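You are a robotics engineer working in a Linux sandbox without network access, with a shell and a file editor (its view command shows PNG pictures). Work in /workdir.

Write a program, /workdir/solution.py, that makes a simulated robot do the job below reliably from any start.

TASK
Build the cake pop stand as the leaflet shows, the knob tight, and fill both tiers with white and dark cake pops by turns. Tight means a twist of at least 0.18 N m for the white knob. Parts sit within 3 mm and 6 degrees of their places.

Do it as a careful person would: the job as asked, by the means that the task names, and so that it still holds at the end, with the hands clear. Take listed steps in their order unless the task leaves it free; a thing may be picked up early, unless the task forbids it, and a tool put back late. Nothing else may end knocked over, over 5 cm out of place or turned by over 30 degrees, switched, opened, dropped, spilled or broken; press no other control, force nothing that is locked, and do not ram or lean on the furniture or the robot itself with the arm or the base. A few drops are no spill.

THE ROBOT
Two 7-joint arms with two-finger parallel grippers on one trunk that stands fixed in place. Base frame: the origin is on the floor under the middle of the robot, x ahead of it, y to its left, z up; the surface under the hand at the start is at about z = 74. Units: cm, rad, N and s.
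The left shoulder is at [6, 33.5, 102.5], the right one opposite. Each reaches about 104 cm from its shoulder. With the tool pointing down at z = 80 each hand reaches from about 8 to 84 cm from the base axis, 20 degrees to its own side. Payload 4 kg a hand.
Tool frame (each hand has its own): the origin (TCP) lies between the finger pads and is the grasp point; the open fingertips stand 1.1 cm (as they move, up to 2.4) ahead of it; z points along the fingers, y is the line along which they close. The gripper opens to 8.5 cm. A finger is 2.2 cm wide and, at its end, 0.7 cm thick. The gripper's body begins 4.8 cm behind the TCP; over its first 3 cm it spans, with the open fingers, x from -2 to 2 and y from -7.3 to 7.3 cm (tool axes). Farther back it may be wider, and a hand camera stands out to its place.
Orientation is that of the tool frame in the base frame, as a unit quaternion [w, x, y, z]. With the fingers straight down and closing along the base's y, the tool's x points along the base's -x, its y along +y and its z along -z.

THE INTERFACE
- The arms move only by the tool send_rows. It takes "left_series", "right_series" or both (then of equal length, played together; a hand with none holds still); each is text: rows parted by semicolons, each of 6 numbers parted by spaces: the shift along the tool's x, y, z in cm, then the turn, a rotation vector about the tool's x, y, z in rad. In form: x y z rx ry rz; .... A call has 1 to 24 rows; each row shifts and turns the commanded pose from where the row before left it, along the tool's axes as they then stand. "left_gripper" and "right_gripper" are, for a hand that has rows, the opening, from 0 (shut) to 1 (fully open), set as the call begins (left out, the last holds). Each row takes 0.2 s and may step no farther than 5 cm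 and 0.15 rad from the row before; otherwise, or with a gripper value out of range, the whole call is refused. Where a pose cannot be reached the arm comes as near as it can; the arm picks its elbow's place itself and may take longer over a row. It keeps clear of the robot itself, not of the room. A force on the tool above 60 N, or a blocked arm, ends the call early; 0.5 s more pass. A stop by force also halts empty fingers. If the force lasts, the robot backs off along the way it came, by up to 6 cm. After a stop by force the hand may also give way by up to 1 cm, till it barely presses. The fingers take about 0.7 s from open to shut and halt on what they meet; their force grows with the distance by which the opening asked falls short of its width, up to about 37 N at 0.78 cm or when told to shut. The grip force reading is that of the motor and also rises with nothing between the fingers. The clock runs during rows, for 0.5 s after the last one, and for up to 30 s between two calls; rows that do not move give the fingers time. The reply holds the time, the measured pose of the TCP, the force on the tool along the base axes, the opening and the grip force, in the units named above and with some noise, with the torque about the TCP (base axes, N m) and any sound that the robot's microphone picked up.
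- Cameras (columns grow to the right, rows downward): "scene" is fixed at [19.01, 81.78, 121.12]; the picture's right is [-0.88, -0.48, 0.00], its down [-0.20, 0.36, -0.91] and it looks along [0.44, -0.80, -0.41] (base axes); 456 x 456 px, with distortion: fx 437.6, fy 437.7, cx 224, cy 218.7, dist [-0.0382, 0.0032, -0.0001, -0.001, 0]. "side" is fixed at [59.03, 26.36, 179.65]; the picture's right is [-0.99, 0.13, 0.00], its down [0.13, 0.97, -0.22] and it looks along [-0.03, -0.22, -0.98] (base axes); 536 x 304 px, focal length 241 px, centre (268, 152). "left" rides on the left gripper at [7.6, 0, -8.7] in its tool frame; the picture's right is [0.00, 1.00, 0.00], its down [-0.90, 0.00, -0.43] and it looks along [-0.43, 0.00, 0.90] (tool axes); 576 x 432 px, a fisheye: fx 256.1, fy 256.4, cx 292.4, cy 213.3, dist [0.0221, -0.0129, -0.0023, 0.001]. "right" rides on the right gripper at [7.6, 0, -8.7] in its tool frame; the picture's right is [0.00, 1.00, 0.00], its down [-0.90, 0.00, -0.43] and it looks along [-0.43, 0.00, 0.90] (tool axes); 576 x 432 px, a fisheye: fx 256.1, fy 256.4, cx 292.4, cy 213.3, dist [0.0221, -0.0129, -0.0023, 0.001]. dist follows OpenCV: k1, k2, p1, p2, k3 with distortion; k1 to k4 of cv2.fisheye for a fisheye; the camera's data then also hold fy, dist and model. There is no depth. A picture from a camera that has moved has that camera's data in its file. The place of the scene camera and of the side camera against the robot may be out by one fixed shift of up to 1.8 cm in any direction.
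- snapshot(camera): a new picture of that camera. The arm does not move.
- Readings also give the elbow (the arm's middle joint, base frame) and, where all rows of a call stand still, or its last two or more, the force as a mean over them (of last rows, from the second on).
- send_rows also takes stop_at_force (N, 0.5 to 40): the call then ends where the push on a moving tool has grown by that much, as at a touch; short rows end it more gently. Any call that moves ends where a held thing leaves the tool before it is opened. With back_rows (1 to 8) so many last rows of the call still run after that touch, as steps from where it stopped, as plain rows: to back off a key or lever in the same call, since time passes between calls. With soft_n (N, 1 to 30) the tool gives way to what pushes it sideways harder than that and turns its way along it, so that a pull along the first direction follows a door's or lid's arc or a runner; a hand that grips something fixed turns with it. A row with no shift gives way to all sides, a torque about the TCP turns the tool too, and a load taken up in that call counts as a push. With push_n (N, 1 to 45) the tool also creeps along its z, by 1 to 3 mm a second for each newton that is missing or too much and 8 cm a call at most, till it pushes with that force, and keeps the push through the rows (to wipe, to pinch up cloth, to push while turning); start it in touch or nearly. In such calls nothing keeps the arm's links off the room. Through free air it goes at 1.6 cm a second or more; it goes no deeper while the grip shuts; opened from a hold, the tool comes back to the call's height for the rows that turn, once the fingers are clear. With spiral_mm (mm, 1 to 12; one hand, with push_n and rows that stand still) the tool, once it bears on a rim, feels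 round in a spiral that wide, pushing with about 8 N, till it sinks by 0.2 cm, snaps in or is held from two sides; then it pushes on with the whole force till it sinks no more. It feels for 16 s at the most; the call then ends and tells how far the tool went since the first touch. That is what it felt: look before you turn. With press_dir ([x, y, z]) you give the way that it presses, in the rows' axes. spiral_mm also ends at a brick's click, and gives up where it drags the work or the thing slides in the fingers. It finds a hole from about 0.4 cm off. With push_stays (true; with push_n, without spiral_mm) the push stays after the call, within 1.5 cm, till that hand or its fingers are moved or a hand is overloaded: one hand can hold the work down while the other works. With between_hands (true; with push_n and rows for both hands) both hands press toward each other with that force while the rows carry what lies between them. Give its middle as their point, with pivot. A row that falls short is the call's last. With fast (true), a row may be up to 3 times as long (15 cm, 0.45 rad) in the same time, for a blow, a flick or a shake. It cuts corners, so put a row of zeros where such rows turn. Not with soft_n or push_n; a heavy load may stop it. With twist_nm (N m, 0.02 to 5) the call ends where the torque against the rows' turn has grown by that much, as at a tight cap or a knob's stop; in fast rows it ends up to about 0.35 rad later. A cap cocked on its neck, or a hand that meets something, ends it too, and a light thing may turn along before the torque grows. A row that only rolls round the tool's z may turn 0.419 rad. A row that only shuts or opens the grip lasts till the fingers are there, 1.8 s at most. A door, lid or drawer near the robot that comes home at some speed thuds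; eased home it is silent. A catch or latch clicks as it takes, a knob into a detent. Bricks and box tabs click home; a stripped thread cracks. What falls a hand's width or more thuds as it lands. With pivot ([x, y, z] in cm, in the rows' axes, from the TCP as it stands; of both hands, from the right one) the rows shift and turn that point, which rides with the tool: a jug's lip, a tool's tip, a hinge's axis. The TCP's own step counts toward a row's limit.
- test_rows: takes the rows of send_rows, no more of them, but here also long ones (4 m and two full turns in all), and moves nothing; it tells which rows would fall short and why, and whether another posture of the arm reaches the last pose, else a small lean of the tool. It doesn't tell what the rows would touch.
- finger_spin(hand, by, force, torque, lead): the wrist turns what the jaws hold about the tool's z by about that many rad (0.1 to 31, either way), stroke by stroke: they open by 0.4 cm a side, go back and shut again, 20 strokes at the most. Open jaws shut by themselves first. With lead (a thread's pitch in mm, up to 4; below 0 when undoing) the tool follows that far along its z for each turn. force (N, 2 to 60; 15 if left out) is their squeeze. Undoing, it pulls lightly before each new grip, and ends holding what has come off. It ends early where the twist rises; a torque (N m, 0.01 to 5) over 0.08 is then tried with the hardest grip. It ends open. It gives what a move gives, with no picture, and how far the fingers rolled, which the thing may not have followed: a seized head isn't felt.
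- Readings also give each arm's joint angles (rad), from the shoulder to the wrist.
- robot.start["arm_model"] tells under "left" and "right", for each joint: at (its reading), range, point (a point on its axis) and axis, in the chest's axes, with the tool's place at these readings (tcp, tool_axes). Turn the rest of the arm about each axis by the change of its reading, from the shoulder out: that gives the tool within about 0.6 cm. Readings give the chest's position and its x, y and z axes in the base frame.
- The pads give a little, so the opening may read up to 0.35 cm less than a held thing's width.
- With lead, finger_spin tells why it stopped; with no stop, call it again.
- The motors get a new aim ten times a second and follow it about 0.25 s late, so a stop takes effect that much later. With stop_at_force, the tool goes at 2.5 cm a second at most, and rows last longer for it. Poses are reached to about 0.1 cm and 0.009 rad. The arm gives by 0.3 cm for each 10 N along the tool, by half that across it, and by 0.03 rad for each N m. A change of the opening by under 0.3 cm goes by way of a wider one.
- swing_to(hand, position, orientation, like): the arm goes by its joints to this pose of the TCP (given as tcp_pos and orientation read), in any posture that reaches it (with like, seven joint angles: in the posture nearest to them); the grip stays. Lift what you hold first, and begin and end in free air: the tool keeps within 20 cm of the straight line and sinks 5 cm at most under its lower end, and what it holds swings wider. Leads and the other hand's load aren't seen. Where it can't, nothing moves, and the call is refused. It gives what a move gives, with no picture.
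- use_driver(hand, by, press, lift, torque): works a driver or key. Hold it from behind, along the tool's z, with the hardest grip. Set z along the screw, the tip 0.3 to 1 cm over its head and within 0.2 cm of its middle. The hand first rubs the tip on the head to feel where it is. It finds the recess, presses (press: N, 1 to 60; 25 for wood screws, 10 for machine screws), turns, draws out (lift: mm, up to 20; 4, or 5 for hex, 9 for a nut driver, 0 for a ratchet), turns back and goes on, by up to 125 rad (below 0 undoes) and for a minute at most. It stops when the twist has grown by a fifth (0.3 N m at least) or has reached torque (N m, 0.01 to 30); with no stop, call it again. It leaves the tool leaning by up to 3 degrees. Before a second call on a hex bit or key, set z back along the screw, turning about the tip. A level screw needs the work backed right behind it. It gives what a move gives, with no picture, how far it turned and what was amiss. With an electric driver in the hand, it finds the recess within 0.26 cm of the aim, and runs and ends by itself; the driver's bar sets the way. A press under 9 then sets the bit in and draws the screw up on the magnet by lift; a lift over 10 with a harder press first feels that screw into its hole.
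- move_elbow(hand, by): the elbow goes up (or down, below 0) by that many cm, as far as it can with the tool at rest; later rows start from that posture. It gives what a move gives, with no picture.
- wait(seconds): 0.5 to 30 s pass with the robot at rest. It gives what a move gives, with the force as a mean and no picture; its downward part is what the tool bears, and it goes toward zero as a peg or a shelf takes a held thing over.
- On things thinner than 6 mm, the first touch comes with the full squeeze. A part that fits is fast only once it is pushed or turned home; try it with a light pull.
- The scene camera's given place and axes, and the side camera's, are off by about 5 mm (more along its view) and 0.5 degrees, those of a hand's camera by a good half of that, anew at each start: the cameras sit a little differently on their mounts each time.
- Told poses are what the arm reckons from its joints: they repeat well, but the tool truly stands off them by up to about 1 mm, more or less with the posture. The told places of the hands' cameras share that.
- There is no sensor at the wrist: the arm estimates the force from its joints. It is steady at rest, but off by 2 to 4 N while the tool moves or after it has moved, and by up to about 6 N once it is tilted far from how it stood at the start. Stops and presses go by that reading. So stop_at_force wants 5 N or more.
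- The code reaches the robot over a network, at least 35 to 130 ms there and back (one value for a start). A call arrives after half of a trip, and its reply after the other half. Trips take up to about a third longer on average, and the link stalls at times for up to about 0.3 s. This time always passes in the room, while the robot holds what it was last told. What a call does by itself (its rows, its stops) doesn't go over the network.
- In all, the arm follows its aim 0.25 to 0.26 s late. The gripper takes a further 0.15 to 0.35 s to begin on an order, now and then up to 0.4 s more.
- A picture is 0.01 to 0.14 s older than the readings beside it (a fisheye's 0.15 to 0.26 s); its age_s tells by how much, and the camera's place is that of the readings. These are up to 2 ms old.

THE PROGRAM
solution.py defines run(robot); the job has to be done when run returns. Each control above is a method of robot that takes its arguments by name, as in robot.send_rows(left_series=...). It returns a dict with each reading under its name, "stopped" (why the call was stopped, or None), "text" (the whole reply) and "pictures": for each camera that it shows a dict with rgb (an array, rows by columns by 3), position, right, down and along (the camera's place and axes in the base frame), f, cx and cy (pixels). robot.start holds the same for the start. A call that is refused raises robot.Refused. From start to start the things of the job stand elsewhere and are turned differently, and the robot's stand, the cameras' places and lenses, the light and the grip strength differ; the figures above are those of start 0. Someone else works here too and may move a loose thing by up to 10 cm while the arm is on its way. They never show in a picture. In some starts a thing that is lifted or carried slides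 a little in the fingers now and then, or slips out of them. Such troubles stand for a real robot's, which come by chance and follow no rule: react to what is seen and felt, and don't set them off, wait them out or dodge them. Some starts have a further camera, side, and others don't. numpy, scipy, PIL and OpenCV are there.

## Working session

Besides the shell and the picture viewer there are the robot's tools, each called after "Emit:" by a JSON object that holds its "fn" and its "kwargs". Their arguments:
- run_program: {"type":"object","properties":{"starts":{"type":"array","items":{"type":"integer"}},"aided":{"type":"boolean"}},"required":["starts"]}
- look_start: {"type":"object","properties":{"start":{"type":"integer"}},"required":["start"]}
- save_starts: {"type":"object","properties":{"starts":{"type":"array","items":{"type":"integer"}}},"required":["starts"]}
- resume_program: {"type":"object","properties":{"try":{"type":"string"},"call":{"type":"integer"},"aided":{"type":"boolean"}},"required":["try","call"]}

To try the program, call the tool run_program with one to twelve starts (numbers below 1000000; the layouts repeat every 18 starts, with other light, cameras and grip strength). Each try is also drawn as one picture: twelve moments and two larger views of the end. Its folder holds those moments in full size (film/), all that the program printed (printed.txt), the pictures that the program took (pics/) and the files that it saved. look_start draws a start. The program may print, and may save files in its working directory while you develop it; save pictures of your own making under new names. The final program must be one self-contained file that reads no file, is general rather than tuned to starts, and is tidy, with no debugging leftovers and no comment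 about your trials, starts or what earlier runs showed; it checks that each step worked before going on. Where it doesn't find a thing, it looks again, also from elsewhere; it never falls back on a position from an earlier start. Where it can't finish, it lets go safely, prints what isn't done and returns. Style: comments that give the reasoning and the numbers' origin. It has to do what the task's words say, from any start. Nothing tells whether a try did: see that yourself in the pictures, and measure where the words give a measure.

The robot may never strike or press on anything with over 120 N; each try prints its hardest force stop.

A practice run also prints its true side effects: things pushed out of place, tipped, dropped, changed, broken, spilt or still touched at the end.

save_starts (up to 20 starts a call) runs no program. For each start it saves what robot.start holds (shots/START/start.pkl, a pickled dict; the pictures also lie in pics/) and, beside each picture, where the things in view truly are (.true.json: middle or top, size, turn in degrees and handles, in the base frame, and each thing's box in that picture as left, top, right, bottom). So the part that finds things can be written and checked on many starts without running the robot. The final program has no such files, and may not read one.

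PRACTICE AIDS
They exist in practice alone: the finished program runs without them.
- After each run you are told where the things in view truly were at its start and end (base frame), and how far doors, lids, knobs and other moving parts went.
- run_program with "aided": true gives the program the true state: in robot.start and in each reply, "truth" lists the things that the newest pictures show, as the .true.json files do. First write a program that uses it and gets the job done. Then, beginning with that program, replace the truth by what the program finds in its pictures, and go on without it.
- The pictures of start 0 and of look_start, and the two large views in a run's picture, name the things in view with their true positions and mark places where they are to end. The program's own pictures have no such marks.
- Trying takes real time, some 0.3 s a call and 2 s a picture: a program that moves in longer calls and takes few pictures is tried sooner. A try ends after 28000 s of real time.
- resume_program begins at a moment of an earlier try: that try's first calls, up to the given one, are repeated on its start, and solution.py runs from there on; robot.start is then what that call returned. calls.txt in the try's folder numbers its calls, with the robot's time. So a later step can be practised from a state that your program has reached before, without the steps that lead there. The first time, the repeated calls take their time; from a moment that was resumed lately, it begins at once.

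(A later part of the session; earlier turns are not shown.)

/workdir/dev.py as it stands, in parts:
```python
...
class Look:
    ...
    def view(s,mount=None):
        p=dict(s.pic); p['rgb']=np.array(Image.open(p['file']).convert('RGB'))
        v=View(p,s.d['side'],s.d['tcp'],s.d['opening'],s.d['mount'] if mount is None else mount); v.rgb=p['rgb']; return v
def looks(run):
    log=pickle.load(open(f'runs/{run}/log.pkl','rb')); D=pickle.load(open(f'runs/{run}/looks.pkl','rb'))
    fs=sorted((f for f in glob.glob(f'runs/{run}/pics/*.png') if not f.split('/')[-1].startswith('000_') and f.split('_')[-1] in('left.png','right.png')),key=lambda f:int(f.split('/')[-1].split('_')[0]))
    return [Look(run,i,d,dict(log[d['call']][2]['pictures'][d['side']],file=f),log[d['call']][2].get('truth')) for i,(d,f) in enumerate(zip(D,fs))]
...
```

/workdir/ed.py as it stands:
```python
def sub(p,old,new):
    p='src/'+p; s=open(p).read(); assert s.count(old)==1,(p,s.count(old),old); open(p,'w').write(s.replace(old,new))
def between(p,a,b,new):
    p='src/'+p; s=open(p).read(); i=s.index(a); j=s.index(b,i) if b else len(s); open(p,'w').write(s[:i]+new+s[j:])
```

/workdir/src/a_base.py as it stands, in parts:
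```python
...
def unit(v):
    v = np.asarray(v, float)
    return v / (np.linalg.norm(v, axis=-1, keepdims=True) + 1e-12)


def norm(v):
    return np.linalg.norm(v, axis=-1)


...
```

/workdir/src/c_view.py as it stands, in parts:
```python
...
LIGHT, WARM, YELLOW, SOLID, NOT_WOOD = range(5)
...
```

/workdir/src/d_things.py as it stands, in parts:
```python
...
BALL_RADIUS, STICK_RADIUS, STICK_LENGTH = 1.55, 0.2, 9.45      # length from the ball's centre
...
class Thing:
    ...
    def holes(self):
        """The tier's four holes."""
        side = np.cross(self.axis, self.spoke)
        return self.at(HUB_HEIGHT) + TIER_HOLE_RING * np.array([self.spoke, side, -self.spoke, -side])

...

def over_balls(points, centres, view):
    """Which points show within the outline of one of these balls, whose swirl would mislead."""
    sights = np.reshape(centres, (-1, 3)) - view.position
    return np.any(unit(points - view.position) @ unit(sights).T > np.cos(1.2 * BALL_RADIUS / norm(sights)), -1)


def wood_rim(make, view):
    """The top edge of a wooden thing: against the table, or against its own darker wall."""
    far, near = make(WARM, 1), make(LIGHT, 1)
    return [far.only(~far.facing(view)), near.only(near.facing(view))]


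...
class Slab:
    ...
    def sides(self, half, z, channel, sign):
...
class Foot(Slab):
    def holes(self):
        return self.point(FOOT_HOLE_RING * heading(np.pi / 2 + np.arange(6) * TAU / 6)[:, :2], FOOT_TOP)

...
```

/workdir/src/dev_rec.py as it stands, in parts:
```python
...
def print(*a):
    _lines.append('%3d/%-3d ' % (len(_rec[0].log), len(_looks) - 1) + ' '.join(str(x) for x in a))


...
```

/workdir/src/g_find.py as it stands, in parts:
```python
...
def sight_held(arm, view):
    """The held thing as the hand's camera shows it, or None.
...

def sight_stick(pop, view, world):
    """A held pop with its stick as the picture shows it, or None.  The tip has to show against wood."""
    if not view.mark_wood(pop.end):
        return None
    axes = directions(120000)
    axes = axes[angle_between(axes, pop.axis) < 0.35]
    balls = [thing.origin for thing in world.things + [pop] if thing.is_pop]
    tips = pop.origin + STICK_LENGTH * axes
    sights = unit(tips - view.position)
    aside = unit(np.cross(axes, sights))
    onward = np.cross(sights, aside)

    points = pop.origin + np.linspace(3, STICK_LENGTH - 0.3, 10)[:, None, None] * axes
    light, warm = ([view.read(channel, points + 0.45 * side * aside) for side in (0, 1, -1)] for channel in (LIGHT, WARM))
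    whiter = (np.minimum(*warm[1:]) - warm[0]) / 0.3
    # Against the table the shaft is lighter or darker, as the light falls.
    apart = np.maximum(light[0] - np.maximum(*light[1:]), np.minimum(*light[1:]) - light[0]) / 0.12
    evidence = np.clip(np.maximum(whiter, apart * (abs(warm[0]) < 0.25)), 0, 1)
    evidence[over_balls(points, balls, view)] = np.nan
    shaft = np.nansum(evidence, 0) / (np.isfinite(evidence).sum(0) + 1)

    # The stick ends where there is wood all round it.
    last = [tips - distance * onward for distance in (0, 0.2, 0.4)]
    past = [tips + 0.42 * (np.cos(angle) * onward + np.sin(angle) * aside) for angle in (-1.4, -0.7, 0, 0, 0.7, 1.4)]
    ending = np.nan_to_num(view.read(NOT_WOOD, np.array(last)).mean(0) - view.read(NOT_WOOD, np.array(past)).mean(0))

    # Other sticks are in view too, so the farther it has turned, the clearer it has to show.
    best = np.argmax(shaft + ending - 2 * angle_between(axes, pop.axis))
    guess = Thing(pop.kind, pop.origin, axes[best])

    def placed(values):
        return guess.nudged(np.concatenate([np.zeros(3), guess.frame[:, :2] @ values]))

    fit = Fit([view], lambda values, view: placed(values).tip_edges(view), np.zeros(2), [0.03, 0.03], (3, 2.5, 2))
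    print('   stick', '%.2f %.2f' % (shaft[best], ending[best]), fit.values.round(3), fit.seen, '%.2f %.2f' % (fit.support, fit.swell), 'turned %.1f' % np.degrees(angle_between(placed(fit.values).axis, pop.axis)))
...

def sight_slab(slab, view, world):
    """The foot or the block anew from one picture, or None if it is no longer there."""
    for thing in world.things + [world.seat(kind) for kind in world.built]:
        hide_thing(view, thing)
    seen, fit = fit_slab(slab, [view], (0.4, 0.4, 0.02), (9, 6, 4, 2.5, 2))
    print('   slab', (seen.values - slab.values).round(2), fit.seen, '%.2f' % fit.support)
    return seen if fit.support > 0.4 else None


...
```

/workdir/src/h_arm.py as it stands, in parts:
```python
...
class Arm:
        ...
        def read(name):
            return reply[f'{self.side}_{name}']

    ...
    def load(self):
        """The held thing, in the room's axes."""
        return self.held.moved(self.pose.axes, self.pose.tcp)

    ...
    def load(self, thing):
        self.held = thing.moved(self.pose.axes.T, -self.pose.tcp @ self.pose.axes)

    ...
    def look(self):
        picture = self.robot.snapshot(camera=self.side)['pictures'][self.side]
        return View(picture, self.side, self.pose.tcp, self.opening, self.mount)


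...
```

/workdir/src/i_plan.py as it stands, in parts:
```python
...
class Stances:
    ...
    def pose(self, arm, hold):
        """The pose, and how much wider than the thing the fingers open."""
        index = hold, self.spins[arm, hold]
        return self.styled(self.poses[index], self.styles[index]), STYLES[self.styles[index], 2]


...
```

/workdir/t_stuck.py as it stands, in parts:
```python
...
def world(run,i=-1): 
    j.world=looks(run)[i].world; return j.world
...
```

View /workdir/v/f.png

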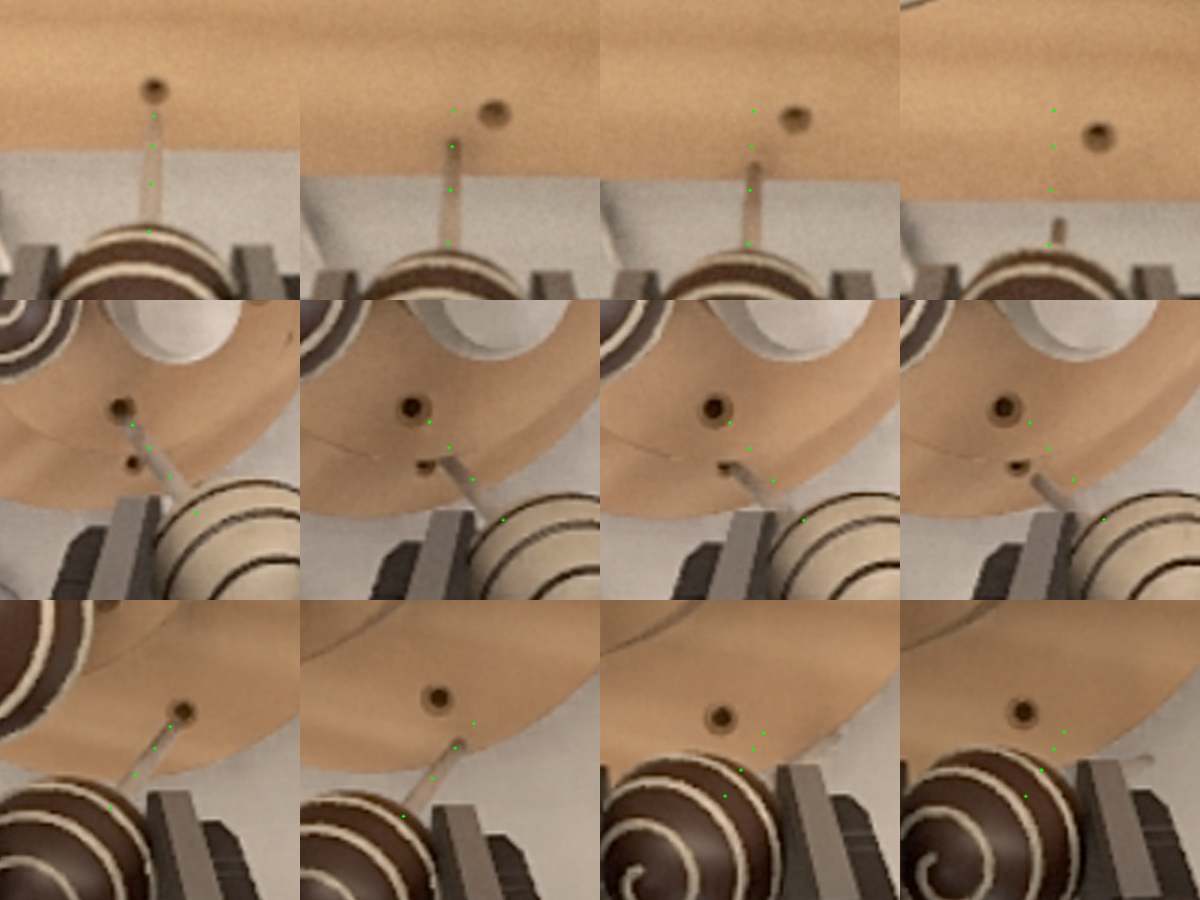

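```bash
cd /workdir; cat src/c_view.py | sed -n 1,250p
```

```text
# ------------------------------------------------------------------ pictures

LIGHT, WARM, YELLOW, SOLID, NOT_WOOD = range(5)
ANY = (LIGHT, WARM)     # for an edge whose background isn't known


def disc_kernel(size):
    return cv2.getStructuringElement(cv2.MORPH_ELLIPSE, (size, size))


class View:
    """A hand camera's picture, in channels that don't depend on exposure or colour cast.

    LIGHT is 1 on the table.  WARM, log(red / blue), ignores shade: 0 on the table and on
    white parts, 0.2 on white chocolate, 0.65 on wood.  YELLOW is high on brass alone.
    SOLID is LIGHT without thin bright lines, such as the icing on a dark pop.
    """

    def __init__(self, picture, side, tcp, opening, mount):
        self.side, self.tcp, self.opening = side, np.array(tcp, float), opening
        told = np.array([picture['right'], picture['down'], picture['along']], float).T
        self.tool = turn(turn_vector(told @ CAMERA_AXES.T))
        self.focal = np.array([picture['f'], picture.get('fy', picture['f'])])
        self.centre = np.array([picture['cx'], picture['cy']])
        self.dist = np.array(picture['dist'], float)
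        rgb = cv2.GaussianBlur(np.asarray(picture['rgb'], np.float32), (0, 0), 0.7)
        self.size, self.ball_maps = rgb.shape[:2], None
        self.set_mount(mount)
        rgb = (rgb + 2) / (self.table_colour(rgb) + 2)
        red, green, blue = np.moveaxis(np.log(cv2.GaussianBlur(rgb, (0, 0), 0.6)), -1, 0)
        self.channels = [np.float32(c) for c in (rgb.mean(-1), red - blue, 2 * green - red - blue)]
        self.channels.append(cv2.morphologyEx(self.channels[LIGHT], cv2.MORPH_OPEN, disc_kernel(9)))

    def set_mount(self, mount):
        """mount: the camera's shift and turn, in tool axes, from its nominal place."""
        self.position = self.tcp + self.tool @ (CAMERA_PLACE + mount[:3])
        self.axes = self.tool @ turn(mount[3:]) @ CAMERA_AXES
        # The lens's image circle ends about 1.1 rad off its axis.
        self.inside = np.zeros(self.size, np.uint8)
        cv2.circle(self.inside, tuple(int(c) for c in self.centre), int(1.07 * self.focal[0]), 1, -1)
        self.inside[:2] = self.inside[-2:] = 0
        self.free = self.inside.copy()
        for box in finger_boxes(self.opening):
            self.hide(self.from_tool(box_edges(box, 1.0)))

    def table_colour(self, rgb):
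        """The table is the least warm of the bright surfaces."""
        pixels = rgb[self.free > 0][::7]
        pixels = pixels[pixels.sum(1) >= np.percentile(pixels.sum(1), 65)]
        warmth = np.log((pixels[:, 0] + 2) / (pixels[:, 2] + 2))
        return np.median(pixels[warmth < np.percentile(warmth, 25) + 0.06], axis=0)

    def mark_wood(self, point):
        """Makes NOT_WOOD: 0 where it looks like the wood round a point, 1 where it clearly doesn't."""
        light, warm = (self.read(channel, point + level_patch(1.5, 0.15)) for channel in (LIGHT, WARM))
        wooden = warm > 0.4
        if wooden.sum() < 20:
            return False
        unlike = np.hypot((self.channels[WARM] - np.median(warm[wooden])) / 0.4,
                          np.log(self.channels[LIGHT] / np.median(light[wooden])) / 0.6)
        self.channels[NOT_WOOD:] = [np.float32(np.minimum(unlike, 1))]
        return True

    def hide(self, points):
        """Takes the hull of these points, and 3 px round it, out of the usable picture."""
        hull = cv2.convexHull(np.int32(self.project(points).round()))
        cv2.fillConvexPoly(self.free, hull, 0)
        cv2.polylines(self.free, [hull], True, 0, 6)

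    def from_tool(self, points):
        return self.tcp + points @ self.tool.T

    def project(self, points):
        q = (points - self.position) @ self.axes
        off = np.hypot(q[..., 0], q[..., 1]) + 1e-9
        angle = np.minimum(np.arctan2(off, q[..., 2]), 1.4)
        a2, k = angle * angle, self.dist
        scale = angle * (1 + a2 * (k[0] + a2 * (k[1] + a2 * (k[2] + a2 * k[3])))) / off
        return q[..., :2] * scale[..., None] * self.focal + self.centre

    def lookup(self, image, pixels, how=cv2.INTER_LINEAR):
        # cv2.remap takes maps of under 32767 rows and columns.
        flat = np.float32(pixels).reshape(-1, 2)
        padded = np.pad(flat, ((0, -len(flat) % 256 or 256), (0, 0))).reshape(-1, 256, 2)
        values = cv2.remap(image, padded, None, how, borderMode=cv2.BORDER_REPLICATE)
        return values.ravel()[:len(flat)].reshape(pixels.shape[:-1])

    def read(self, channel, points):
        """The channel where these points of the room appear; NaN where they can't be seen."""
        pixels = self.project(points)
        seen = self.lookup(self.free, pixels, cv2.INTER_NEAREST)
        return np.where(seen, self.lookup(self.channels[channel], pixels), np.nan)

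    def sees(self, points):
        return self.lookup(self.free, self.project(points), cv2.INTER_NEAREST) > 0


class Edge:
    """Points of an outline, with the way along it and the way out of the thing.

    sign tells whether the channel is higher inside (1), lower (-1) or either (0).
    """

    def __init__(self, points, along, outward, channel, sign):
        self.points, self.along, self.outward = np.broadcast_arrays(points, along, outward)
        self.channel, self.sign = channel, sign
        self.shown = np.ones(len(self.points), bool)

    def facing(self, view):
        """Where the wall under this edge faces the camera."""
        return np.sum(self.outward * (view.position - self.points), -1) > 0

    def only(self, shown):
        self.shown = self.shown & shown
        return self


def circle(centre, axis, radius, count, channel, sign):
    first, second = across(axis)
    angle = (np.arange(count)[:, None] + 0.5) * TAU / count
    outward = np.cos(angle) * first + np.sin(angle) * second
    return Edge(centre + radius * outward, np.cross(axis, outward), outward, channel, sign)


def line(a, b, outward, count, channel, sign):
    return Edge(np.linspace(a, b, count), unit(b - a), outward, channel, sign)


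def ball_outline(centre, radius, view, count, channel, sign):
    sight = centre - view.position
    share = (radius / norm(sight)) ** 2
    return circle(centre - share * sight, unit(sight), radius * np.sqrt(1 - share), count, channel, sign)


def flanks(a, b, radius, view, count, channel, sign):
    """The two straight outlines of a cylinder from a to b."""
    axis = unit(b - a)
    toward = view.position - a
    toward = toward - axis * (toward @ axis)
    share = min(radius / norm(toward), 0.99)
    sideways = np.cross(axis, unit(toward)) * np.sqrt(1 - share ** 2)
    outwards = [unit(toward) * share + sign_ * sideways for sign_ in (1, -1)]
    return [line(a + radius * out, b + radius * out, out, count, channel, sign) for out in outwards]


def find_steps(view, edge, reach, mask):
    """Looks across an edge, reach pixels to each side, for the nearest strong step.

    Returns the pixels found, the normals there, which points are in view and how clear
    each step is, from 0 to 1.
    """
    pixels = view.project(edge.points)
    along = unit(view.project(edge.points + 0.01 * edge.along) - pixels)
    normal = along[:, ::-1] * [1, -1]
    outward = view.project(edge.points + 0.01 * edge.outward) - pixels
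    normal *= np.where(np.sum(normal * outward, -1) < 0, -1, 1)[:, None]
    offsets = np.arange(-reach - 1.5, reach + 1.6, 0.5)
    track = pixels[:, None] + offsets[:, None] * normal[:, None]
    tracks = track + np.array([-1, 0, 1])[:, None, None, None] * along[:, None]
    profiles = np.array([view.lookup(view.channels[i], tracks).mean(0) for i in np.atleast_1d(edge.channel)])
    slopes = (profiles[..., :-4] - profiles[..., 4:]) / 2
    slope = slopes[0] * edge.sign if edge.sign else np.linalg.norm(slopes, axis=0)
    offsets = offsets[2:-2]
    before, here, after = slope[:, :-2], slope[:, 1:-1], slope[:, 2:]
    merit = np.where((here >= before) & (here > after), here, 0) * np.exp(-0.5 * (offsets[1:-1] / reach) ** 2)
    rows, best = np.arange(len(pixels)), merit.argmax(1)
    before, here, after = before[rows, best], here[rows, best], after[rows, best]
    shift = offsets[1:-1][best] + 0.25 * (before - after) / np.minimum(before - 2 * here + after, -1e-6)
    seen = edge.shown & view.lookup(mask, track[:, [2, -3]], cv2.INTER_NEAREST).all(1)
    # Grain makes slopes of up to about 0.008 a pixel.
    clarity = seen * (merit[rows, best] > 0) * ramp(here, 0.006, 0.025)
    return pixels + shift[:, None] * normal, normal, seen, clarity


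class Fit:
    """Moves a thing's outline onto the steps in the pictures.

    outline(values, view) gives the thing's edges; spread tells how far each value may be
    off its start.  Blur and shade push all steps in or out alike, by about `swell` pixels.
    Afterwards: values, seen (points in view) and support (the share of them that lie
    within 1.2 px of a step).
    """

    def __init__(self, views, outline, start, spread, reaches=(6, 4, 2.5, 2), on_gripper=False, swell=0.5):
        start, spread = np.array(start, float), np.array(spread, float)
        state, width = np.zeros(len(start) + 1), np.append(spread, swell)

        def pixels(values):
            return np.concatenate([view.project(np.concatenate([e.points for e in outline(values, view)]))
                                   for view in views])

        for reach in reaches:
            values = start + state[:-1] * spread
            steps = [find_steps(view, edge, reach, view.inside if on_gripper else view.free)
                     for view in views for edge in outline(values, view)]
            target, normal, seen, clarity = (np.concatenate(part) for part in zip(*steps))
            now = pixels(values)
            gap = np.sum((target - now) * normal, -1)
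            slopes = [np.sum((pixels(values + nudge) - now) * normal, -1) / 1e-3 for nudge in np.diag(spread * 1e-3)]
            jacobian = np.stack(slopes + [np.full(len(gap), width[-1])], -1)
            gap += jacobian[:, :-1] @ state[:-1]
            for scale in np.geomspace(reach / 2, max(reach / 4, 0.5), 8):
                weight = clarity / (1 + ((gap - jacobian @ state) / scale) ** 2) ** 2
                weighted = jacobian.T * weight
                state = np.linalg.solve(weighted @ jacobian + np.eye(len(state)), weighted @ gap)
        self.values = start + state[:-1] * spread
        self.error = np.sqrt(np.diag(np.linalg.inv(weighted @ jacobian + np.eye(len(state)))))[:-1] * spread
        self.swell = state[-1] * width[-1]
        self.misses = np.where(clarity, gap - jacobian @ state, np.nan)[seen]
        self.seen = int(seen.sum())
        self.support = np.sum(clarity * (abs(gap - jacobian @ state) < 1.2)) / max(self.seen, 1)


def pad_outline(view, opening):
    """The pads' outline against the table.

    Their edges are rounded, so it lies 0.13 to 0.19 cm inside the corners of a sharp box.
    """
    inner, tip, side = 0.985 * opening / 2, fingertip(opening) - 0.185, 0.966
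    outer = inner + 0.83
    lines = [([-side, inner, tip - 3.3], [-side, inner, tip - 0.5], [0, -1, 0], 14),
             ([-0.6, inner, tip], [0.6, inner, tip], [0, -1, 0], 8),
             ([side, inner + 0.2, tip], [side, outer - 0.15, tip], [0, 0, 1], 6),
             ([side, outer, tip - 0.15], [side, outer, tip - 0.6], [0, 1, 0], 4)]
    return [line(view.from_tool(mirror * a), view.from_tool(mirror * b), view.tool @ (mirror * out), count, LIGHT, -1)
            for mirror in np.array([[1, 1, 1], [1, -1, 1]]) for a, b, out, count in lines]


def fit_mount(views):
    """Where a hand's camera truly sits, from the pads in pictures taken with the nominal mount."""
    def outline(mount, view):
        # To a camera that is off, the pads seem off the other way.
        back = view.tool @ turn(-mount[3:]) @ view.tool.T
        nominal = view.from_tool(CAMERA_PLACE)
        edges = pad_outline(view, round(2 * view.opening) / 2)
        for edge in edges:
            edge.points = nominal + (edge.points - nominal - view.tool @ mount[:3]) @ back.T
        return edges

    # A shift of 1 cm moves the pads by 20 px, too far for one fit: it begins from several sides.
    starts = [np.array([x, y, 0, 0, 0, 0]) for x in (-0.6, 0, 0.6) for y in (-0.4, 0.4)]
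    fits = [Fit(views, outline, start, [0.5] * 3 + [0.005] * 3, (12, 8, 4, 2.5, 2), True) for start in starts]
    return max(fits, key=lambda fit: fit.support)
```

```bash
cd /workdir; export OMP_NUM_THREADS=1; cat > /tmp/e1.py <<'EOF'
from ed import *
sub('g_find.py','''    evidence = np.clip(np.maximum(whiter, apart * (abs(warm[0]) < 0.25)), 0, 1)
''','''    # In deep shade it merely differs from the wood on both sides.
    unlike = [view.read(NOT_WOOD, points + 0.45 * side * aside) for side in (0, 1, -1)]
    evidence = np.maximum.reduce([whiter, apart * (abs(warm[0]) < 0.25), unlike[0] - np.maximum(*unlike[1:])]).clip(0, 1)
''')
sub('g_find.py','''    # Other sticks are in view too, so''','''    # A hole in line with the stick would pass for its tip.
    ending[over_spots(tips, [hole.mouth for hole in world.holes()], 0.6, view)] = -1

    # Other sticks are in view too, so''')
between('d_things.py','def over_balls(','def wood_rim','''def over_spots(points, centres, radius, view):
    """Which points show within a radius of one of these centres."""
    sights = np.reshape(centres, (-1, 3)) - view.position
    return np.any(unit(points - view.position) @ unit(sights).T > np.cos(radius / norm(sights)), -1)


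def over_balls(points, centres, view):
    """Which points show on one of these balls, whose swirl would mislead."""
    return over_spots(points, centres, 1.2 * BALL_RADIUS, view)


''')
EOF
cp src/g_find.py /tmp/g_old.py; PYTHONPATH=. python3 /tmp/e1.py; cat > t_stk.py <<'EOF'
"""Old and new sight_stick on recorded looks: tool-frame axis from the bring look and the first touch look."""
from dev import *
import dev,re
G=dev.__dict__; msgs=[]; G['print']=lambda *a:msgs.append(' '.join(map(str,a)))
old={}; old.update(G); s=open('/tmp/g_old.py').read(); exec(s[s.index('def sight_stick'):s.index('def sight_slab')],old)
rows=[]
for run in sys.argv[2:]:
    L=looks(run)
    for i,l in enumerate(L[:-1]):
        n=L[i+1]
        if l.caller=='look_at_load<bring' and n.caller=='look_at_load<sight_mouth' and l.arm.held.is_pop and l.arm.width>1:
            res=[]
            for k in (l,n):
                v=k.view(); load=sight_held(k.arm,v); r=[k.arm.held.axis]
                for f in (old['sight_stick'],sight_stick):
                    msgs.clear(); p=load and f(load,v,k.world); r+=[None if not p else p.axis@k.arm.pose.axes,msgs[-1] if msgs else '']
                res.append(r)
            rows.append((run,i,res))
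pickle.dump(rows,open(sys.argv[1],'wb'))
EOF
(python3 t_stk.py /tmp/s1.pkl 019_start{76,77,78,80} 020_start93 &) ; python3 t_stk.py /tmp/s2.pkl 019_start{81,82,84,85,87}; sleep 8; cat > /tmp/t.py <<'EOF'
import pickle,numpy as np,sys
R=sum((pickle.load(open(f,'rb')) for f in sys.argv[1:]),[])
ang=lambda a,b:np.nan if a is None or b is None else np.degrees(np.arccos(min(1,a@b)))
for k,n in ((1,'old'),(3,'new')):
    d=np.array([ang(r[0][k],r[1][k]) for _,_,r in R]); print(n,len(R),'accepted',[sum(r[j][k] is not None for _,_,r in R) for j in (0,1)],'diff median %.2f'%np.nanmedian(d),'>2:',np.sum(d>2))
for run,i,r in R:
    if ang(r[0][3],r[1][3])>2 or r[1][3] is None or ang(r[1][1],r[1][3])>1 or ang(r[0][1],r[0][3])>1: print(run[-2:],i,'%.1f'%ang(r[0][3],r[1][3]),'|',r[0][4][9:19],r[0][4][-24:],r[0][3] is not None,'|',r[1][4][9:19],r[1][4][-24:],r[1][3] is not None,'| old2',r[1][1] is not None)
EOF
python3 /tmp/t.py /tmp/s1.pkl /tmp/s2.pkl
```

```text
old 93 accepted [91, 89] diff median 0.54 >2: 12
new 93 accepted [85, 91] diff median 0.43 >2: 0
76 39 0.3 | 0.83 0.48   20 1.00 0.42 turned 1.4 True | 0.75 0.68   20 1.00 0.08 turned 4.7 True | old2 True
76 44 0.5 | 0.83 0.50   20 1.00 0.39 turned 1.6 True | 0.80 0.61   20 1.00 0.26 turned 4.5 True | old2 True
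76 49 nan | 0.71 0.35   20 0.98 0.18 turned 1.1 False | 0.34 0.56  15 1.00 -0.29 turned 8.1 False | old2 False
77 61 1.0 | 0.83 0.50   20 0.95 0.24 turned 1.3 True | 0.73 0.46   20 1.00 0.11 turned 3.6 True | old2 True
78 44 1.0 | 0.83 0.51   20 1.00 0.41 turned 1.0 True | 0.77 0.57   20 1.00 0.13 turned 3.2 True | old2 True
80 44 0.3 | 0.80 0.57   20 1.00 0.49 turned 2.3 True | 0.83 0.80   20 1.00 0.36 turned 5.1 True | old2 True
93 120 nan | 0.56 0.40   20 0.55 0.17 turned 4.1 False | 0.18 0.77  20 0.85 -0.05 turned 5.9 False | old2 False
81 82 0.3 | 0.83 0.51   20 0.90 0.54 turned 1.2 True | 0.84 0.66   20 1.00 0.45 turned 4.0 True | old2 True
84 39 0.7 | 0.83 0.53   20 1.00 0.15 turned 0.9 True | 0.83 0.54  20 1.00 -0.10 turned 4.1 True | old2 True
87 65 0.5 | 0.83 0.55   20 0.99 0.28 turned 0.5 True | 0.85 0.76   20 1.00 0.16 turned 3.9 True | old2 True
87 92 0.4 | 0.89 0.59   20 0.90 0.41 turned 1.0 True | 0.89 0.83   20 1.00 0.28 turned 5.3 True | old2 True
```

```bash
cd /workdir && wc -l src/*.py && cat build.sh && cat src/dev_zdrop.py
```

```text
    80 src/a_base.py
    57 src/b_gripper.py
   245 src/c_view.py
   346 src/d_things.py
    74 src/dev_rec.py
    38 src/dev_zdrop.py
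   121 src/e_world.py
   514 src/g_find.py
   221 src/h_arm.py
   422 src/i_plan.py
   675 src/j_job.py
  2793 total
#!/bin/bash
# usage: build.sh [extra files]  -> solution.py
cat src/[a-y]_*.py "$@" > solution.py; python3 -m py_compile solution.py


# Development only: lets go of things on their way, to practise the recovery.
_CHANCES, _STOP = dict(column=0.6, tier=0.7, collar=0.8, knob=0.9), True
_go, _drops, _init2 = Job.go, {}, Job.__init__


def _init3(self, robot):
    rng = np.random.default_rng(int(robot.start['pictures']['left']['rgb'].sum()))
    for key, chance in _CHANCES.items():
        _drops[key] = [rng.uniform(0.1, 1.1) for _ in range(int(chance + rng.random()))]
    _init2(self, robot)
    self._rng = rng


def _dropping_go(self, arm, pose):
    import sys
    key = arm.held and ('pop' if arm.held.is_pop else arm.held.kind)
    if key and _drops.get(key) and sys._getframe(1).f_code.co_name == 'bring' and (key != 'pop' or self._rng.random() < 0.35):
        share = _drops[key].pop()
        legs = route(arm, pose, self.world.obstacles() + [OtherHand(arm.other)])
        poses = [leg[i] for leg in legs for i in [*range(3, len(leg), 3), -1]]
        cut = max(int(share * len(poses)), 1)
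        arm.send(arm.rows(poses[:cut], 4.0))
        where, arm.held = arm.load.end, None
        arm.send(arm.rows(poses[cut:cut + 1], 4.0) + still(3), **{f'{arm.side}_gripper': (arm.width + 1) / OPEN})
        arm.aim = None
        raise Trouble(f'DEV let go of the {key} at {where.round(0)}')
    _go(self, arm, pose)


def _stop(self, arm):
    raise KeyError('DEV stop: knob started')


Job.__init__, Job.go = _init3, _dropping_go
if _STOP:
    Job.tighten = _stop
```

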